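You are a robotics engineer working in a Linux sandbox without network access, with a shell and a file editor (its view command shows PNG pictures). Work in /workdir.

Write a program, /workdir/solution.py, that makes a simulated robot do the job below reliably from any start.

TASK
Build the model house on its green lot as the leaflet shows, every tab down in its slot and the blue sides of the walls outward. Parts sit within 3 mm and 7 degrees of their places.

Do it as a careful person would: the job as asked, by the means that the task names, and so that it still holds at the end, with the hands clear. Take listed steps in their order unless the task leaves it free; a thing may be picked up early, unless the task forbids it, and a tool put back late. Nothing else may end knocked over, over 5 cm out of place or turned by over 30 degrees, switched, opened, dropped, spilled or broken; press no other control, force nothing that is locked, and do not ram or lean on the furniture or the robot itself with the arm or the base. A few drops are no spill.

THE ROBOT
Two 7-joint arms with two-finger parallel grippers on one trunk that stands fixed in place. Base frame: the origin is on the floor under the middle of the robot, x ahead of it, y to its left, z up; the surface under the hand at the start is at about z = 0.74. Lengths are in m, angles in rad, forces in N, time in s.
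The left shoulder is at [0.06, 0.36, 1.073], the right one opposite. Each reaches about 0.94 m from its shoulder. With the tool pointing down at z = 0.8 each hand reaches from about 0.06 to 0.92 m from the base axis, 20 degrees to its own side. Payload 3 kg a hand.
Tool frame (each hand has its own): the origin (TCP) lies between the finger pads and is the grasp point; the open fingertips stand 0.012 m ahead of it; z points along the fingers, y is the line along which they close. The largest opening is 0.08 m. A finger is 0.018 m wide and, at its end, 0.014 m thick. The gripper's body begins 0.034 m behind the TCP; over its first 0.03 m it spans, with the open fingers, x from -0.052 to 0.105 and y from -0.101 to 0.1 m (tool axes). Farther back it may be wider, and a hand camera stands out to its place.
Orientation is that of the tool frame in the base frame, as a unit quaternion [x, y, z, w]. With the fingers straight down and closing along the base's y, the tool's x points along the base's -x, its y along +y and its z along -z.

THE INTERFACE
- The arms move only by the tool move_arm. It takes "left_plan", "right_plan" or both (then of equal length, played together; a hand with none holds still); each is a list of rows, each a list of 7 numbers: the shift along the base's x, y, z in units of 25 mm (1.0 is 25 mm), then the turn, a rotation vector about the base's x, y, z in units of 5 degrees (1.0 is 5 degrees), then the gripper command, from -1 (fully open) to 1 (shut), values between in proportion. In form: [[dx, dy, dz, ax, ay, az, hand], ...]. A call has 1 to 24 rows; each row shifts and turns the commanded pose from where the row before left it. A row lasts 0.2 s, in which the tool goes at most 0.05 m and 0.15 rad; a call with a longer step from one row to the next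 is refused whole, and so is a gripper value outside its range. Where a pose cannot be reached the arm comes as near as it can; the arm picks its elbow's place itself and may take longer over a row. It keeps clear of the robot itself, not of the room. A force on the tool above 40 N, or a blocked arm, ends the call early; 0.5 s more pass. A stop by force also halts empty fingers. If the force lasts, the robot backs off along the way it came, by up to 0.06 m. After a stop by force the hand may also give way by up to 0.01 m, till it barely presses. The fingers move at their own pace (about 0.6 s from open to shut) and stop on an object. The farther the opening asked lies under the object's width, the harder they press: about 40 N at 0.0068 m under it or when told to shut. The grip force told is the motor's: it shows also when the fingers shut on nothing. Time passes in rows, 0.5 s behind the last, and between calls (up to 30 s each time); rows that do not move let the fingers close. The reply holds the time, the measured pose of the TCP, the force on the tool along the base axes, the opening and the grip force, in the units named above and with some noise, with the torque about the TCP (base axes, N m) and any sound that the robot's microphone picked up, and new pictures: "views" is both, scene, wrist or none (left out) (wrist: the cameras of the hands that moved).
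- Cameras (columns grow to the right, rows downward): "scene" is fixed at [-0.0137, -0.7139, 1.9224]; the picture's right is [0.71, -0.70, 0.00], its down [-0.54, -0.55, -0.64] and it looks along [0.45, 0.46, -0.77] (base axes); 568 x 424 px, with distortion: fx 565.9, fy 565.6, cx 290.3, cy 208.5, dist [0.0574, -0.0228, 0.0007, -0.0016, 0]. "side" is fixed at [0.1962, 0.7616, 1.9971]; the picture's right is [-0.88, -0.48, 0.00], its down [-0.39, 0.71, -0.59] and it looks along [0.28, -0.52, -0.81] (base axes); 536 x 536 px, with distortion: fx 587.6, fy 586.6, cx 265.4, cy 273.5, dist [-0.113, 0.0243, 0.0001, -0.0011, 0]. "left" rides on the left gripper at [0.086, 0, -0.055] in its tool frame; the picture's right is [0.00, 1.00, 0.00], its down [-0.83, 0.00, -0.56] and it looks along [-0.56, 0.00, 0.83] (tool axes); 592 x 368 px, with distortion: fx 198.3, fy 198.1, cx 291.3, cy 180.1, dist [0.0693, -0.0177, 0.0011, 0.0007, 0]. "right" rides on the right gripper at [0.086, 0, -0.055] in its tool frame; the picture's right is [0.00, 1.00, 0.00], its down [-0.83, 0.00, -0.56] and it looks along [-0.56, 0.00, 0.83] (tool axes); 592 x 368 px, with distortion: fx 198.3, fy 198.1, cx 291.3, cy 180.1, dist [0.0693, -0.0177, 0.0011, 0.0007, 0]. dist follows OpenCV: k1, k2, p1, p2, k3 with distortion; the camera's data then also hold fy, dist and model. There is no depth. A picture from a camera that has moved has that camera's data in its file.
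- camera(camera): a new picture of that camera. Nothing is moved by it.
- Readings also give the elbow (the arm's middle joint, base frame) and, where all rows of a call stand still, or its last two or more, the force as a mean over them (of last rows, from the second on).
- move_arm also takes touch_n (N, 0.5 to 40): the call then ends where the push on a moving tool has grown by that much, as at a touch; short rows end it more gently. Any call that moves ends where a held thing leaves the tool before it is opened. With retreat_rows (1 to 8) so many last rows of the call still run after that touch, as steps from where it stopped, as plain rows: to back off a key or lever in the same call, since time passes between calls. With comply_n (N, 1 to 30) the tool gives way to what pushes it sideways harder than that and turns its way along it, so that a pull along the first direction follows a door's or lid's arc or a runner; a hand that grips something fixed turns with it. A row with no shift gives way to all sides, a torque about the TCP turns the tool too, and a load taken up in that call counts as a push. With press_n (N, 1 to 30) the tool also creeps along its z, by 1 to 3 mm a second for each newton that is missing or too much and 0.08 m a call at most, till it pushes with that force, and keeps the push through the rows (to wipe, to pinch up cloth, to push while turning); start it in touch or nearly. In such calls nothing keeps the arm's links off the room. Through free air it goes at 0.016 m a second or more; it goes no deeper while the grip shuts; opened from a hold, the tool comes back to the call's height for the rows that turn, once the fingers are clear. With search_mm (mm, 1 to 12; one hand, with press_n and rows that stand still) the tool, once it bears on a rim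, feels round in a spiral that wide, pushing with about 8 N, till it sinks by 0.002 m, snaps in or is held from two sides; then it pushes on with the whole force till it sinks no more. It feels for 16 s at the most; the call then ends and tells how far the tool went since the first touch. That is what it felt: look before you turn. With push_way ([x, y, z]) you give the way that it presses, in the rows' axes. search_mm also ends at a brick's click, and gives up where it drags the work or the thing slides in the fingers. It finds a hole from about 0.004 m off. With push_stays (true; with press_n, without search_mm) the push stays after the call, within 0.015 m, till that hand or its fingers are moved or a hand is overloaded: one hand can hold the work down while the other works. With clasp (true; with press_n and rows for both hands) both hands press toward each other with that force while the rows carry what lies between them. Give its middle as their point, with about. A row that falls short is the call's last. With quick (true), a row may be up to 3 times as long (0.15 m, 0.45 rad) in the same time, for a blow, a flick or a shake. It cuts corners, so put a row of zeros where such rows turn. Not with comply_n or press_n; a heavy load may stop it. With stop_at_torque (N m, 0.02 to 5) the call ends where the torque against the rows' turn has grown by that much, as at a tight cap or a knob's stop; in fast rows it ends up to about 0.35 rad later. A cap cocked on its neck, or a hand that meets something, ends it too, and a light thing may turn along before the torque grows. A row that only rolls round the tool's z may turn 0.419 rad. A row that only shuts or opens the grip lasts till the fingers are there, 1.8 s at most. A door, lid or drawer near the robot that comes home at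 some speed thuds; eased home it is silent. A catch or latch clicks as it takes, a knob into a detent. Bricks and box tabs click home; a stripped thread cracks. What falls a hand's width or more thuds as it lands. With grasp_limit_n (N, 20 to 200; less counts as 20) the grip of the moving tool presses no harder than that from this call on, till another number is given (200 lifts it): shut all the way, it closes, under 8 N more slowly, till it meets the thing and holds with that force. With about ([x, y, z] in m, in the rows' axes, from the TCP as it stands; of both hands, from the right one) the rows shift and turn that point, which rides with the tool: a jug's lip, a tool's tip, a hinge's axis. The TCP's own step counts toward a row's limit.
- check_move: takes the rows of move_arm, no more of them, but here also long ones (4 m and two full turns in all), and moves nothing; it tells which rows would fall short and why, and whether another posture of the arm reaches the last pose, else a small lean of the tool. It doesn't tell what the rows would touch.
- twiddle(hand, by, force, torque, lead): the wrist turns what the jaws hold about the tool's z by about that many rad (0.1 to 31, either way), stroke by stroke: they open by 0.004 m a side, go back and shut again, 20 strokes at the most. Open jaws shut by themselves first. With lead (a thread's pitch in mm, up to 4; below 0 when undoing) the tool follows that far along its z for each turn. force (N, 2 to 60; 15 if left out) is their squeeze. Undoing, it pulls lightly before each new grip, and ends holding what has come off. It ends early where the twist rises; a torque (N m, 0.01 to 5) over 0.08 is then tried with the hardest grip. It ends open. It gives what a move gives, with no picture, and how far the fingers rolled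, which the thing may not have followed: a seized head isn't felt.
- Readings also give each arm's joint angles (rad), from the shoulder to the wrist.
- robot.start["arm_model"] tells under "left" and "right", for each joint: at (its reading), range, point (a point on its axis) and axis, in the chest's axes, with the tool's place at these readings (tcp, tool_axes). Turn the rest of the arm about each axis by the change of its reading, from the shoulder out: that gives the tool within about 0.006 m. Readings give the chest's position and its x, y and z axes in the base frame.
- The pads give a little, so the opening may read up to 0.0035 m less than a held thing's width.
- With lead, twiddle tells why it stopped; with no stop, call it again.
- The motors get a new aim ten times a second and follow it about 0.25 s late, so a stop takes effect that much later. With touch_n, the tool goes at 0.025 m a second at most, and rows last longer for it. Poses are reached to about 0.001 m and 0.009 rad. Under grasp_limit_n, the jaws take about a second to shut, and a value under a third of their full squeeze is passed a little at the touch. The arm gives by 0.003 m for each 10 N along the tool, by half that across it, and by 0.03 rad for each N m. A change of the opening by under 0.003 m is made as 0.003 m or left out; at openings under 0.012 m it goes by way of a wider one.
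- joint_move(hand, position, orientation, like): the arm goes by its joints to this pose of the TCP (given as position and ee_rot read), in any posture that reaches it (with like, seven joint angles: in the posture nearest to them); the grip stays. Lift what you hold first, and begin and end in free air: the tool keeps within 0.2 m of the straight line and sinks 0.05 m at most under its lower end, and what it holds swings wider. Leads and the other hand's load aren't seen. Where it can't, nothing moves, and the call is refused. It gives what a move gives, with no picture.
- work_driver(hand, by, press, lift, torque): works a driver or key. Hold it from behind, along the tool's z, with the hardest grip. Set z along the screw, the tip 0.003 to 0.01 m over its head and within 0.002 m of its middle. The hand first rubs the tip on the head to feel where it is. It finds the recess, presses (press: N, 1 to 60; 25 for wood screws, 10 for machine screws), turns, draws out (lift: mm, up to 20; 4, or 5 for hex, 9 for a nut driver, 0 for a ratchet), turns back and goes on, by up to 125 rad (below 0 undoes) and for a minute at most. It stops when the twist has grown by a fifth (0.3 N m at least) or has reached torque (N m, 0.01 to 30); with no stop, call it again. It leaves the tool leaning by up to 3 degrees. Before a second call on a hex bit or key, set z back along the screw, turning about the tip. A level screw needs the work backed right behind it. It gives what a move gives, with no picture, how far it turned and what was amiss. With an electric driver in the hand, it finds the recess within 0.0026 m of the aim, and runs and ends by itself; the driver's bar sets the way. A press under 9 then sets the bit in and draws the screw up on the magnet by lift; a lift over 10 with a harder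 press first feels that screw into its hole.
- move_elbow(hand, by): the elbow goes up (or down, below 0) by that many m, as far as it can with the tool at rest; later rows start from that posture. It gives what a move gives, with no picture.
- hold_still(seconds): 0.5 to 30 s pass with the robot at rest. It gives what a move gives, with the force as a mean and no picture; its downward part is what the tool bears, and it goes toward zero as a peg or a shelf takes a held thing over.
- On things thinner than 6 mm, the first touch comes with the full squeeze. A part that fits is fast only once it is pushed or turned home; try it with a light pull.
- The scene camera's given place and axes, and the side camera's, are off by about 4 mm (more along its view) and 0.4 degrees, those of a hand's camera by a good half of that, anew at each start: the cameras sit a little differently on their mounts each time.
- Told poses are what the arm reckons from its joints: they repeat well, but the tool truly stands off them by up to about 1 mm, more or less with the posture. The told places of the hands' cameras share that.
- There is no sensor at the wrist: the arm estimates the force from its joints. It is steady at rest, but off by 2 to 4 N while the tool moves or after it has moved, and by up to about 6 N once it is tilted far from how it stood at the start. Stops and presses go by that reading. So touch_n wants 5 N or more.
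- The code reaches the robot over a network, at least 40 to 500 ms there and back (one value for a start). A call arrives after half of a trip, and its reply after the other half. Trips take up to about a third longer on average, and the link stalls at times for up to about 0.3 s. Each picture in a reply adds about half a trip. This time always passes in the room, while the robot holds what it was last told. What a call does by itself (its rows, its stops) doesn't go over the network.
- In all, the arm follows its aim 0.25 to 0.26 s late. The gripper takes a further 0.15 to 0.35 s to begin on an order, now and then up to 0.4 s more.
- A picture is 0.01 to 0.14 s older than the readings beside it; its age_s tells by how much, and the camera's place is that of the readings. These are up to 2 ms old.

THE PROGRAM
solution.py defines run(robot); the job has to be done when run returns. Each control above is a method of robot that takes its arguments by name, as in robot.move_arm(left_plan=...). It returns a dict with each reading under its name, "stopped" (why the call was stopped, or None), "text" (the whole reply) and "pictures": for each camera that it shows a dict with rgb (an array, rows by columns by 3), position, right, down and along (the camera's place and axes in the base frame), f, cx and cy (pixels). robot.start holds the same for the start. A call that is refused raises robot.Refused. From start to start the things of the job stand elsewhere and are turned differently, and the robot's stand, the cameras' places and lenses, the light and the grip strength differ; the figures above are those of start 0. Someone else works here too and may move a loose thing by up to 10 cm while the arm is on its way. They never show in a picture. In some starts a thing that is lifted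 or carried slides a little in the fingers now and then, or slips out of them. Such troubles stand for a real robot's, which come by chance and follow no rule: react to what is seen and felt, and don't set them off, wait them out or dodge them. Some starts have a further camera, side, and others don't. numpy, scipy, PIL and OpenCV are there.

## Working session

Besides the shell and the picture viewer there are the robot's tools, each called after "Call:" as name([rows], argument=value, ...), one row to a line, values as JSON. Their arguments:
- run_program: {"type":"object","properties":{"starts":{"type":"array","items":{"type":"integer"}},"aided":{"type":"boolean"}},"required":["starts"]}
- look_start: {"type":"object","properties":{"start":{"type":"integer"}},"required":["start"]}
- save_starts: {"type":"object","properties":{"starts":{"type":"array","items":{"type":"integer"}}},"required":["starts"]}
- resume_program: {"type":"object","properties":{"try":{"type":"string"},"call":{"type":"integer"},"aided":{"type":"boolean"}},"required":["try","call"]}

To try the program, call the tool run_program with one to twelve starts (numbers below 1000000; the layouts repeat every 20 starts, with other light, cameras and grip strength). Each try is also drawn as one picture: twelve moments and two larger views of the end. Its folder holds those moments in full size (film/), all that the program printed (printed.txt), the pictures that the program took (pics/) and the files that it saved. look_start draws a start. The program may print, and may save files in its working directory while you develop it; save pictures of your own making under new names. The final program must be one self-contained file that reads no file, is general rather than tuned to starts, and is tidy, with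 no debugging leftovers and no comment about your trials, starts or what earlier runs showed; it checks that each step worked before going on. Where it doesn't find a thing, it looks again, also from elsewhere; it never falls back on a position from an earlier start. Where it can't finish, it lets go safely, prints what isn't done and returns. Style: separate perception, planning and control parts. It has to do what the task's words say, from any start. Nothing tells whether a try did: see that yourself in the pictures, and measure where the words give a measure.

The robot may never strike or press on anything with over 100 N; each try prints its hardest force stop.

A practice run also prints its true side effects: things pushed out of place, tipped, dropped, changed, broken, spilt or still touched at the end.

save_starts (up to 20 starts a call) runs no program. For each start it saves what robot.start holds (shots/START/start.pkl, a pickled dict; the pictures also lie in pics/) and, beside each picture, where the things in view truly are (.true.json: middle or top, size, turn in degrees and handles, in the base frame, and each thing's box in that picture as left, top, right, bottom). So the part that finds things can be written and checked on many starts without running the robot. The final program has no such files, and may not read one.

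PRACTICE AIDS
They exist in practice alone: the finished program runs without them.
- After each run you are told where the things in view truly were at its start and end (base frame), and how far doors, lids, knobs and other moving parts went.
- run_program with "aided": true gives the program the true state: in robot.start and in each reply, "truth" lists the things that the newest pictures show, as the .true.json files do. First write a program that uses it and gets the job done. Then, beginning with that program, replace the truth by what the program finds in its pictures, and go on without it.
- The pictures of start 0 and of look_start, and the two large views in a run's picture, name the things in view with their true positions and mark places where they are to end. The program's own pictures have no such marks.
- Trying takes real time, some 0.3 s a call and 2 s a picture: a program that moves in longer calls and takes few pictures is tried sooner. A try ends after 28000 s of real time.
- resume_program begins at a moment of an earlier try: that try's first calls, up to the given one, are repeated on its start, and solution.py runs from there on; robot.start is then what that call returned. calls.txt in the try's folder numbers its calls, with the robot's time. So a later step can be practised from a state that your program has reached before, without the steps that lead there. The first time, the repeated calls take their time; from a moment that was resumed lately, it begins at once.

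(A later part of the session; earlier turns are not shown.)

```bash
cd /workdir; ls; wc -l src/*
```

```text
dev
pics
runs
shots
solution.py
src
start0
v
   210 src/a_geometry.py
   324 src/b_kit.py
   779 src/c_perception.py
   713 src/d_planning.py
   199 src/e_control.py
   499 src/f_job.py
  2724 total
```

```bash
cd /workdir; cat src/a_geometry.py src/b_kit.py
```

```text
"""Builds the model house on its lot with two arms.

Sections: geometry, the kit, perception, planning, control, the job.
Poses are 4 x 4 matrices in the base frame, in metres; shapes are written in millimetres.
"""
import itertools
from functools import cached_property, lru_cache
from types import SimpleNamespace

import cv2
import numpy as np
from scipy.spatial import ConvexHull
from scipy.spatial.transform import Rotation

cv2.setNumThreads(1)

# =============================================================================================
# Geometry
# =============================================================================================

MM = 0.001
DEG = np.pi / 180
EX, EY, EZ = np.eye(3)


def unit(v):
    v = np.asarray(v, float)
    return v / np.maximum(np.linalg.norm(v, axis=-1, keepdims=True), 1e-12)


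def dot(a, b):
    return (a * b).sum(-1)


def pose(rotation=None, position=None):
    T = np.eye(4)
    if rotation is not None:
        T[:3, :3] = rotation
    if position is not None:
        T[:3, 3] = position
    return T


def frames(across, along, positions):
    """Many poses at once, from their y axes, z axes and origins."""
    across, along, positions = np.broadcast_arrays(across, along, positions)
    T = np.zeros(along.shape[:-1] + (4, 4))
    T[..., :3, :], T[..., 3, 3] = np.stack([np.cross(across, along), across, along, positions], -1), 1
    return T


def shift(*vector):
    return pose(position=np.hstack(vector))


def turn(axis, angle=1.0):
    return pose(cv2.Rodrigues(np.asarray(axis, float) * angle)[0])


def inverse(T):
    return np.linalg.inv(T)


def apply(T, points):
    return points @ T[:3, :3].T + T[:3, 3]


def rotvec(R):
    return Rotation.from_matrix(R[:3, :3]).as_rotvec()


def bring(a, b):
    """The smallest turn that brings direction a onto direction b."""
    axis = np.cross(a, b)
    if np.linalg.norm(axis) < 1e-9:
        axis = np.cross(a, [0.6, 0.8, 0.0] if abs(a[2]) > 0.5 else EZ)
    return turn(unit(axis), np.arccos(np.clip(np.dot(unit(a), unit(b)), -1, 1)))


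def angle_between(A, B):
    return np.arccos(np.clip(((A[:3, :3] * B[:3, :3]).sum() - 1) / 2, -1, 1))


def distance_between(A, B):
    return np.linalg.norm(A[:3, 3] - B[:3, 3])


def heading(T):
    return np.arctan2(T[1, 0], T[0, 0])


def flat_pose(x, y, z, yaw):
    return shift(x, y, z) @ turn(EZ, yaw)


def nudge(T, step):
    """The pose shifted by step[:3] and turned about its own origin by step[3:]."""
    return pose(turn(step[3:])[:3, :3] @ T[:3, :3], T[:3, 3] + step[:3])


def difference(A, B):
    """The step that nudges B into A."""
    return np.r_[A[:3, 3] - B[:3, 3], rotvec(A[:3, :3] @ B[:3, :3].T)]


def between(A, B, stride, swing):
    """Poses on the straight way from A (left out) to B, at most stride and swing apart."""
    step = difference(B, A)
    count = int(max(1, np.ceil(np.linalg.norm(step[:3]) / stride), np.ceil(np.linalg.norm(step[3:]) / swing)))
    return [nudge(A, step * (k + 1) / count) for k in range(count)]


def along_line(a, b, spacing):
    count = max(1, int(round(np.linalg.norm(b - a) / spacing)))
    return a + (np.arange(count)[:, None] + 0.5) / count * (b - a)


def sphere_points(count):
    steps = np.arange(count) + 0.5
    height, angle = 1 - 2 * steps / count, steps * np.pi * (1 + 5 ** 0.5)
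    return np.c_[np.sqrt(1 - height ** 2) * np.cos(angle), np.sqrt(1 - height ** 2) * np.sin(angle), height]


class Solid:
    """A convex polyhedron, given by its corners in millimetres."""

    def __init__(self, corners, paint=None, rounded=False):
        hull = ConvexHull(np.asarray(corners, float) * MM)
        self.points = hull.points[hull.vertices]
        self.rounded = rounded
        planes = []
        for plane in hull.equations:
            if not planes or np.abs(np.array(planes) - plane).max(1).min() > 1e-6:
                planes.append(plane)
        self.planes = np.array(planes)
        self.faces, self.sides = [], {}
        for k, plane in enumerate(self.planes):
            ring = np.flatnonzero(np.abs(self.points @ plane[:3] + plane[3]) < 1e-7)
            spokes = self.points[ring] - self.points[ring].mean(0)
            ring = ring[np.argsort(np.arctan2(spokes @ np.cross(plane[:3], spokes[0]), spokes @ spokes[0]))]
            self.faces.append(ring)
            for a, b in zip(ring, np.roll(ring, -1)):
                self.sides.setdefault((min(a, b), max(a, b)), []).append(k)
        self.paints = [paint(plane[:3]) if callable(paint) else paint for plane in self.planes]

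    def wire(self, spacing):
        """Corners and points along the edges."""
        lines = [along_line(self.points[a], self.points[b], spacing) for a, b in self.sides
                 if np.linalg.norm(self.points[a] - self.points[b]) > spacing]
        return np.vstack([self.points] + lines)


class Body:
    """A union of convex solids, for tests of clearance and of sight."""

    def __init__(self, solids, spacing=5 * MM):
        self.solids = solids
        self.planes = np.vstack([s.planes for s in solids]).astype(np.float32)
        self.firsts = np.cumsum([0] + [len(s.planes) for s in solids[:-1]])
        self.corners = np.vstack([s.points for s in solids])
        self.wire = np.vstack([s.wire(spacing) for s in solids])
        self.low, self.high = self.corners.min(0), self.corners.max(0)
        self.middle = (self.low + self.high) / 2
        self.radius = np.linalg.norm(self.corners - self.middle, axis=1).max()

    def heights(self, points):
        return self.planes[:, :3] @ points.T.astype(np.float32) + self.planes[:, 3:]

    def distance(self, points):
        """Signed distance of points (in the body's frame) from it; never overestimated."""
        return np.maximum.reduceat(self.heights(points), self.firsts).min(0)

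    def nearest(self, points, within):
        near = ((points > self.low - within) & (points < self.high + within)).all(1)
        return min(within, self.distance(points[near]).min()) if near.any() else within

    def hides(self, points, eye, slack=0.25 * MM):
        """Which points the body hides from the eye (both in the body's frame)."""
        start = self.heights(points) + slack
        fall = start - (self.heights(eye[None]) + slack)
        crossing = start / np.where(np.abs(fall) < 1e-9, 1e-9, fall)
        enter = np.maximum.reduceat(np.where(fall > -1e-9, crossing, 0), self.firsts)
        leave = np.minimum.reduceat(np.where(fall > -1e-9, 1, crossing), self.firsts)
        return (np.maximum(enter, 0) < np.minimum(leave, 1)).any(0)


def gap(body_a, pose_a, body_b, pose_b, within=0.03):
    """Clearance between two placed bodies, told up to `within`; below zero where they overlap."""
    relative = inverse(pose_b) @ pose_a
    middle = apply(relative, body_a.middle)
    if np.linalg.norm(middle - np.clip(middle, body_b.low, body_b.high)) > body_a.radius + within:
        return within
    return min(body_b.nearest(apply(relative, body_a.wire), within),
               body_a.nearest(apply(inverse(relative), body_b.wire), within))


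def box(x, y, z):
    """Corners of a box; each argument is a span or a half-width."""
    return list(itertools.product(*[(-s, s) if np.isscalar(s) else s for s in (x, y, z)]))


def slab(outline, y):
    """Corners of an outline in the x-z plane, drawn out along y."""
    return [(x, side, z) for x, z in outline for side in ((-y, y) if np.isscalar(y) else y)]


def lathe(profile, sides=16):
    """Corners of a profile of (radius, height) pairs, spun about z."""
    angles = np.arange(sides) * 2 * np.pi / sides
    return [(r * np.cos(a), r * np.sin(a), z) for r, z in profile for a in angles]


# =============================================================================================
# The kit: shapes, colours, grips and places
# =============================================================================================

(ANYTHING, TABLE, WHITE, BLUE, GLASS, RED, WOOD, FLOOR, LAWN, SOIL, SLOT, SLATE, PINK, LEAF, BARK,
 PAPER, BRICK) = range(17)

HALF_TURN = [np.eye(4), turn(EZ, np.pi)]
ANY_TURN = [turn(EZ, k * 15 * DEG) for k in range(24)]
TAB_DEPTH = 8 * MM


class Polygon:
    """A flat convex patch of paint; its points run anticlockwise round its normal."""

    def __init__(self, points, normal, paint):
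        spokes = points - points.mean(0)
        order = np.argsort(np.arctan2(spokes @ np.cross(normal, spokes[0]), spokes @ spokes[0]))
        self.points, self.normal, self.paint = points[order], np.asarray(normal, float), paint

    def covers(self, points):
        inward = np.cross(self.normal, np.roll(self.points, -1, 0) - self.points)
        inside = (points @ inward.T >= (inward * self.points).sum(1)).all(1)
        return inside & (np.abs((points - self.points[0]) @ self.normal) < 1e-6)


def decal(paint, normal, corners):
    return Polygon(np.unique(np.array(corners, float), axis=0) * MM, normal, paint)


def marking(paint, x, y, length, width):
    return decal(paint, EZ, box((x - length / 2, x + length / 2), (y - width / 2, y + width / 2), 0))


def hole(x, y):
    return decal(SLOT, EZ, np.array(lathe([(4.1, 0)], 12)) + (x, y, 0))


class Kind:
    """One kind of thing, in its own frame: the origin is on the plane it sits on, tabs point down.

    twins:  the turns after which it looks and fits the same
    grips:  (point, closing axis, width) in millimetres
    berths: (kind's name, pose) of the slots it offers to other things
    entry:  the height over its seat from which its neighbours and its slot guide it
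    leans:  poses short of its seat in which it may be let go, where the hand has no room otherwise
    """

    def __init__(self, name, solids, decals=(), twins=(np.eye(4),), grips=(), berths=(), entry=TAB_DEPTH,
                 leans=(), spacing=5 * MM):
        self.name, self.twins, self.grips, self.berths = name, np.array(twins), grips, berths
        self.entry, self.leans = entry, leans
        self.body = Body(solids, spacing)
        self.faces = [Polygon(s.points[ring], s.planes[k, :3], s.paints[k])
                      for s in solids for k, ring in enumerate(s.faces)]
        self.decals = list(decals)

    @cached_property
    def outline(self):
        """Samples along every visible edge: point, direction, both faces' normals, paint, length."""
        rows = []
        spacing = np.clip(self.body.radius / 25, 2 * MM, 6 * MM)

        def add(a, b, normal, beyond, paint, rounded):
            for point in along_line(a, b, spacing):
                length = np.linalg.norm(b - a) / max(1, round(np.linalg.norm(b - a) / spacing))
                rows.append(np.r_[point, unit(b - a), normal, beyond, paint, length, rounded])

        for solid in self.body.solids:
            for k, ring in enumerate(solid.faces):
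                for a, b in zip(ring, np.roll(ring, -1)):
                    other = sum(solid.sides[min(a, b), max(a, b)]) - k
                    add(solid.points[a], solid.points[b], solid.planes[k, :3], solid.planes[other, :3],
                        solid.paints[k], solid.rounded)
        rows = np.array(rows)
        past_edge = rows[:, :3] + 0.3 * MM * np.cross(rows[:, 3:6], rows[:, 6:9]) - 0.05 * MM * rows[:, 6:9]
        past_other = rows[:, :3] - 0.3 * MM * np.cross(rows[:, 3:6], rows[:, 9:12]) - 0.05 * MM * rows[:, 9:12]
        exposed = (self.body.distance(past_edge) > 0) & ((self.body.distance(past_other) > 0) | (rows[:, 14] > 0))
        rows = list(rows[exposed])
        for patch in self.decals:
            for a, b in zip(patch.points, np.roll(patch.points, -1, 0)):
                add(a, b, patch.normal, -patch.normal, patch.paint, False)
        rows = np.array(rows)
        return SimpleNamespace(point=rows[:, :3], tangent=rows[:, 3:6], normal=rows[:, 6:9], beyond=rows[:, 9:12],
                               paint=rows[:, 12].astype(int), length=rows[:, 13], rounded=rows[:, 14] > 0)

    @cached_property
    def skin(self):
        """Samples spread evenly over the surface, in random order, and from where each is seen."""
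        count, rng = 1500, np.random.default_rng(0)
        fans = [(face, k) for face in self.faces for k in range(1, len(face.points) - 1)]
        triangles = np.array([face.points[[0, k, k + 1]] for face, k in fans])
        areas = np.cumsum(np.linalg.norm(np.cross(*np.moveaxis(triangles[:, 1:] - triangles[:, :1], 1, 0)), axis=1)) / 2
        steps = rng.permutation(count) + 0.5
        chosen = np.searchsorted(areas, steps / count * areas[-1])
        reach, side = np.sqrt(steps * 0.7548777 % 1), steps * 0.5698403 % 1
        weights = np.c_[1 - reach, reach * side, reach * (1 - side)]
        points = np.einsum('nk,nkd->nd', weights, triangles[chosen])
        normals = np.array([face.normal for face, _ in fans])[chosen]
        paints = np.array([face.paint for face, _ in fans])[chosen]
        for patch in self.decals:
            paints[patch.covers(points)] = patch.paint
        bare = self.body.distance(points + 0.1 * MM * normals) > 0
        points, normals = points[bare], normals[bare]
        seen = np.array([(normals @ way < 0.05) | ~self.body.hides(points + 0.3 * MM * normals, 10 * way)
                         for way in SIGHT_LINES])
        return SimpleNamespace(point=points.astype(np.float32), normal=normals.astype(np.float32),
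                               paint=paints[bare], seen=seen, area=areas[-1] * bare.mean())

    @cached_property
    def rests(self):
        """Orientations in which it can lie on a level surface, upright first."""
        hull = Solid(self.body.corners / MM)
        weight = self.skin.point.mean(0)
        downs = [-EZ]
        for plane, ring in zip(hull.planes, hull.faces):
            foot = weight - (weight @ plane[:3] + plane[3]) * plane[:3]
            face = Polygon(hull.points[ring], plane[:3], None)
            alike = self.twins[:, :3, :3] @ plane[:3] @ np.array(downs).T
            if face.covers(foot[None])[0] and alike.max() < np.cos(9 * DEG):
                downs.append(plane[:3])
        return [bring(down, -EZ) for down in downs]


class Thing:
    """A thing of some kind; its pose is None while its whereabouts are not known."""

    def __init__(self, kind, at=None):
        self.kind, self.pose = kind, at

    @property
    def middle(self):
        return apply(self.pose, self.kind.body.middle)


SIGHT_LINES = sphere_points(80)


def nearest_twin(kind, seat, at):
    """Of the poses that are as good as this seat, the one nearest to a given pose."""
    if len(kind.twins) > 2:
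        return pose(bring(at[:3, 2], seat[:3, 2])[:3, :3] @ at[:3, :3], seat[:3, 3])
    return min(seat @ kind.twins, key=lambda twin: angle_between(twin, at))


def misfit(part, seat):
    """How far a part is from its seat: aside, above it at its highest, and turned."""
    seat = nearest_twin(part.kind, seat, part.pose)
    offsets = apply(part.pose, part.kind.body.corners) - apply(seat, part.kind.body.corners)
    return SimpleNamespace(aside=np.linalg.norm((part.pose - seat)[:2, 3]), rise=(part.pose - seat)[2, 3],
                           worst=np.linalg.norm(offsets, axis=1).max(), turned=angle_between(part.pose, seat))


def place(x, y, yaw=0, z=0):
    return flat_pose(x * MM, y * MM, z * MM, yaw * DEG)


def tab(x, length, width):
    spans = [((x - length / 2 + inset, x + length / 2 - inset), width / 2 - inset, z)
             for inset, z in ((0, (-6.8, 0)), (1, (-8, -8)))]
    return Solid(box(*spans[0]) + box(*spans[1]), WOOD)


def siding(normal):
    return BLUE if normal[1] < -0.9 else WHITE


def window(x, width, z=(22, 44)):
    return decal(GLASS, -EY, box((x - width / 2, x + width / 2), (-3, -3), z))


def doorway(x):
    return [decal(WOOD, side * EY, box((x - 8, x + 8), (3 * side, 3 * side), (0, 38))) for side in (-1, 1)]


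def wall_grips(xs, half_length, height, tabs, thickness=6):
    """Across the faces near every rim, and from the top edge to the bottom edge."""
    ends = [(side * (half_length - 7), height / 2) for side in (-1, 1)]
    faces = [((x, 0, z), EY, thickness) for x, z in [(x, z) for x in xs for z in (height - 6, 5)] + ends]
    bottoms = [-8 if any(abs(x - middle) < length / 2 + 7 for middle, length in tabs) else 0 for x in xs]
    return faces + [((x, 0, (height + low) / 2), EZ, height - low) for x, low in zip(xs, bottoms)]


def round_grips(levels):
    return [((0, 0, z), spin[:3, 0], width) for z, width in levels for spin in ANY_TURN[:12]]


def tree(name, crown, paint, levels):
    stem = [Solid(lathe(profile, 12), paint, rounded=True) for profile, paint in (
        ([(2.5, -8), (4, -6), (4, 0)], WOOD), ([(8, 0), (8, 1), (4, 6)], BARK), ([(4, 6), (4, crown[0][1] + 1)], BARK))]
    return Kind(name, stem + [Solid(lathe(crown), paint, rounded=True)], twins=ANY_TURN,
                grips=round_grips(levels))


def outer_wall(name, tabs, decals):
    return Kind(name, [Solid(box(83.5, 3, (0, 55)), siding)] + [tab(x, length, 6) for x, length in tabs],
                decals, grips=wall_grips((0, -15, 15, -35, 35, -55, 55, -72, 72), 83.5, 55, tabs))


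def roof_solids():
    def plate(x, near, far):
        return Solid([(a, y, 82 - 0.49 * abs(y) + up) for a in x for y in (near, far) for up in (0, 3.5)], SLATE)

    plates = [plate(x, side * near, side * 67) for side in (-1, 1) for x, near in (((-100, 90), 0), ((90, 100), 13))]
    ribs = [Solid([(x + side, y, z) for side in (-1.5, 1.5) for y, z in ((-30, 67.5), (30, 67.5), (0, 82.2))], WOOD)
            for x in (-81, 81)]
    return plates + ribs + [Solid(box(45, 7, (82, 98)), SLATE)]


HALL = Kind(
    'hall wall',
    [Solid(box(83.4, 3, (0, 25.5)), WHITE), tab(0, 100, 6)]
    + [Solid(box(x, 3, (25.5, 52)), WHITE) for x in ((-83.4, -35.6), 28.4, (35.6, 83.4))],
    doorway(0), HALF_TURN, wall_grips((0, -15, 15, -55, 55, -72, 72), 83.4, 52, [(0, 100)]))
CROSS = Kind(
    'cross wall',
    [Solid(box(48.4, 3, (26, 52)), WHITE), tab(-27, 22, 6), tab(27, 22, 6)]
    + [Solid(box(x, 3, (0, 26)), WHITE) for x in ((-48.4, -3.6), (3.6, 48.4))],
    doorway(-27) + doorway(27), HALF_TURN, wall_grips((-19, 19, -28, 28, -38, 38), 48.4, 52, [(-27, 22), (27, 22)]),
    entry=26.5 * MM)
WINDOW_WALL = outer_wall('window wall', [(0, 120)], [window(x, 22) for x in (-55.5, 0, 55.5)])
DOOR_WALL = outer_wall('door wall', [(-45, 50), (45, 50)],
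                       [window(-68.5, 14), window(35.5, 56, (16, 44)),
                        decal(RED, -EY, box((-43, -27), (-3, -3), (0, 39)))])
GABLE = Kind(
    'gable', [Solid(slab([(-55, 0), (55, 0), (55, 55), (0, 82), (-55, 55)], 3), siding), tab(0, 80, 6)],
    [window(-33, 18), window(33, 18)],
    grips=[((x, 0, z), EY, 6) for x in (0, -14, 14, -30, 30, -46, 46) for z in (75 - 0.49 * abs(x), 5)]
    + [((x, 0, 28), EY, 6) for x in (-48, 48)] + [((x, 0, 31), EZ, 62) for x in (-50, 50)])
FENCE = Kind(
    'fence',
    [Solid(box(50, 2.5, z), WHITE) for z in ((0, 4), (14, 18))] + [tab(0, 80, 5)]
    + [Solid(box((x - 1.7, x + 1.7), 2.5, (4, 24)), WHITE) for x in np.linspace(-48.3, 48.3, 15)],
    twins=HALF_TURN, grips=wall_grips((0, -14, 14, -28, 28, -41, 41), 50, 24, [(0, 80)], 5),
    leans=[turn(EX, lean * DEG) @ shift(0, 0, 3.5 * MM) for lean in (7, 10)])
CHIMNEY = Kind(
    'chimney', [Solid(box(9, 12, (0, 104)), BRICK), tab(0, 12, 18)], twins=HALF_TURN,
    grips=[((0, 0, z), axis, width) for z in (96, 84, 68, 50, 30, 12) for axis, width in ((EX, 18), (EY, 24))])
PORCH = Kind(
    'porch',
    [Solid(box(20, 11, (0, 4)), WHITE), Solid(box(21, 11, (39, 45)), WHITE), tab(0, 28, 12)]
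    + [Solid(box(x, 10, (4, 39)), WHITE) for x in ((-19, -15), (15, 19))],
    twins=HALF_TURN,
    grips=[((0, y, 41), EX, 42) for y in (0, -5, 5)] + [((0, 0, 21), EX, 38), ((0, 0, 3), EX, 40), ((0, 0, 18.5), EZ, 53)]
    + [((x, 0, z), EY, 22) for x in (0, -13, 13) for z in (41, 3)])
SIGN = Kind(
    'sign',
    [Solid(box(17, 7, (0, 3)), BARK), tab(0, 28, 8), Solid(box((-15.5, -10.5), 2.5, (3, 48)), WHITE),
     Solid(box((-10.5, 23), 2.5, (39, 44)), WHITE), Solid(box((-5, 23), 1.5, (19, 39)), RED)],
    grips=[((3.75, 0, z), EX, 38.5) for z in (38, 28)] + [((x, 0, 39), EY, 5) for x in (-4, 12)]
    + [((-13, 0, 24), EY, 5), ((0, 0, 1), EX, 34), ((0, 0, 1), EY, 14), ((4, 0, 18), EZ, 52)])
CHERRY = tree('cherry tree', [(9.2, 18), (16.5, 22.4), (21, 32.3), (21, 42.4), (15.8, 53.9), (5, 60.2)], PINK,
              [(38, 42)])
CYPRESS = tree('cypress', [(9, 12), (13, 22), (13, 45), (9.5, 68), (2, 88)], LEAF,
               [(44, 26), (36, 26), (26, 26), (54, 25), (62, 23)])
ROOF = Kind(
    'roof', roof_solids(),
    grips=[((x, 0, 93), EY, 14) for x in (0, -18, 18, -34, 34)]
    + [((x, side * y, 83.75 - 0.49 * y), unit([0, side * 0.49, 1]), 3.2)
       for x, y in ((0, 60), (-55, 60), (55, 60), (-92, 45), (92, 45)) for side in (-1, 1)]
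    + [((x, 0, 72), EX, 3) for x in (-81, 81)], entry=29 * MM)

# The leaflet's steps in order: the part, its place on the lot, and the side (x, y in the lot's
# frame) from which it is brought in so that it does not graze its neighbours on the way down.
LEAFLET_STEPS = [
    (HALL, place(-10, 30), (0, 0)),
    (CROSS, place(-42, 30, 90), (0, 0)),
    (CROSS, place(22, 30, 90), (0, 0)),
    (WINDOW_WALL, place(-10, 82, 180), (0, 1)),
    (DOOR_WALL, place(-10, -22), (0, -1)),
    (GABLE, place(-97, 30, -90), (-1, 0)),
    (GABLE, place(77, 30, 90), (1, 0)),
    (PORCH, place(-45, -38), (0, -1)),
    (CHIMNEY, place(90.5, 30), (1, 0)),
    (ROOF, place(-10, 30, z=1.5), (0, 0)),
    (CHERRY, place(120, -60), (0, 0)),
    (CYPRESS, place(-128, 70), (-1, 0)),
    (CYPRESS, place(-128, 22), (-1, 0)),
    (SIGN, place(-114, -72), (0, 0)),
    (FENCE, place(30, -90), (0, 0)),
]

LOT_HEIGHT = 21.4 * MM
LOT = Kind(
    'lot', [Solid(box(150, 105, (-8, 0)), LAWN), Solid(box(152, 107, (-21.4, -8)), SOIL)],
    [marking(FLOOR, -10, 30, 180, 110), marking(WHITE, -45, -76.75, 24, 56.5)]
    + [marking(SLOT, *slot) for slot in (
        (-10, 30, 100, 6), (-42, 57, 6, 22), (22, 57, 6, 22), (-42, 3, 6, 22), (22, 3, 6, 22), (-10, 82, 120, 6),
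        (-55, -22, 50, 6), (35, -22, 50, 6), (-97, 30, 6, 80), (77, 30, 6, 80), (90.5, 30, 12, 18),
        (-45, -38, 28, 12), (-114, -72, 28, 8), (30, -90, 80, 5))]
    + [hole(-128, 70), hole(-128, 22), hole(120, -60)],
    berths=[(kind.name, at) for kind, at, _ in LEAFLET_STEPS])

RACK_ORDER = [HALL, CROSS, CROSS, WINDOW_WALL, DOOR_WALL, GABLE, GABLE, FENCE]
RACK_SLOTS = [place(0, (k - 3.5) * 34) for k in range(len(RACK_ORDER))]
RACK = Kind('rack', [Solid(box(89, 138, (-16, 0)), WOOD)], twins=HALF_TURN,
            berths=[(kind.name, slot) for kind in dict.fromkeys(RACK_ORDER) for slot in RACK_SLOTS])
STRIP = Kind('strip', [Solid(box(150, 30, (-16, 0)), WOOD)],
             [marking(SLOT, -72, 0, 12, 28), marking(SLOT, 134, 11, 8, 28), hole(-16, 0), hole(32, 0), hole(86, 0)],
             berths=[('chimney', place(-125, 0)), ('porch', place(-72, 0, 90))]
             + [(name, place(x, 0)) for name in ('cherry tree', 'cypress') for x in (-16, 32, 86)])
STAND = Kind('leaflet', [Solid(slab([(-150, 0), (-150, 4), (0, 263), (150, 4), (150, 0)], 210), PAPER)],
             twins=HALF_TURN, spacing=15 * MM)
SHEET_FOOT = Kind('foot of the leaflet', [Solid(slab([(-150, 4), (-149, 4), (-105, 82), (-104, 82)], 210), PAPER)])

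# The robot's own shape. The hand is in the tool frame; a finger's frame is on its pad; the wrist's
# z is the sixth joint's axis; a limb's z runs from its far joint back to its near one.
PALM = Kind('hand', [Solid(corners, ANYTHING) for corners in (
    box(17, 101, (-100, -34)), box(17, 60, (-34, -34)) + box(32, 45, (-105, -85)), box((-52, -17), 16, (-80, -45)),
    box((76, 110), 15, (-84, -50)), slab([(30, -100), (30, -84), (80, -64), (80, -84)], 15),
    lathe([(46, -260), (46, -105)], 10), lathe([(88, -156), (88, -112)], 10))], spacing=8 * MM)
FINGER = Kind('finger', [Solid(corners, ANYTHING) for corners in (
    box(9, (0, 14), (-6, 12)), box(9, (0, 14), (-6, -6)) + box(10.5, (10, 26), (-22, -22)),
    box(10.5, (10, 26), (-34, -22)))], spacing=4 * MM)
WRIST = Kind('wrist', [Solid(lathe([(40, -110), (60, -55), (60, 55), (40, 110)], 10), ANYTHING)], spacing=20 * MM)
LIMB = Kind('limb', [Solid(lathe([(55, 0), (68, 120), (68, 400), (40, 450)], 10), ANYTHING)], spacing=20 * MM)

CAMERA_ON_TOOL = shift(0.086, 0, -0.055) @ turn(EY, -34.27 * DEG) @ turn(EZ, 90 * DEG)


def fingers(tool, opening):
    return [Thing(FINGER, tool @ side @ shift(0, opening / 2, 0)) for side in HALF_TURN]
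```

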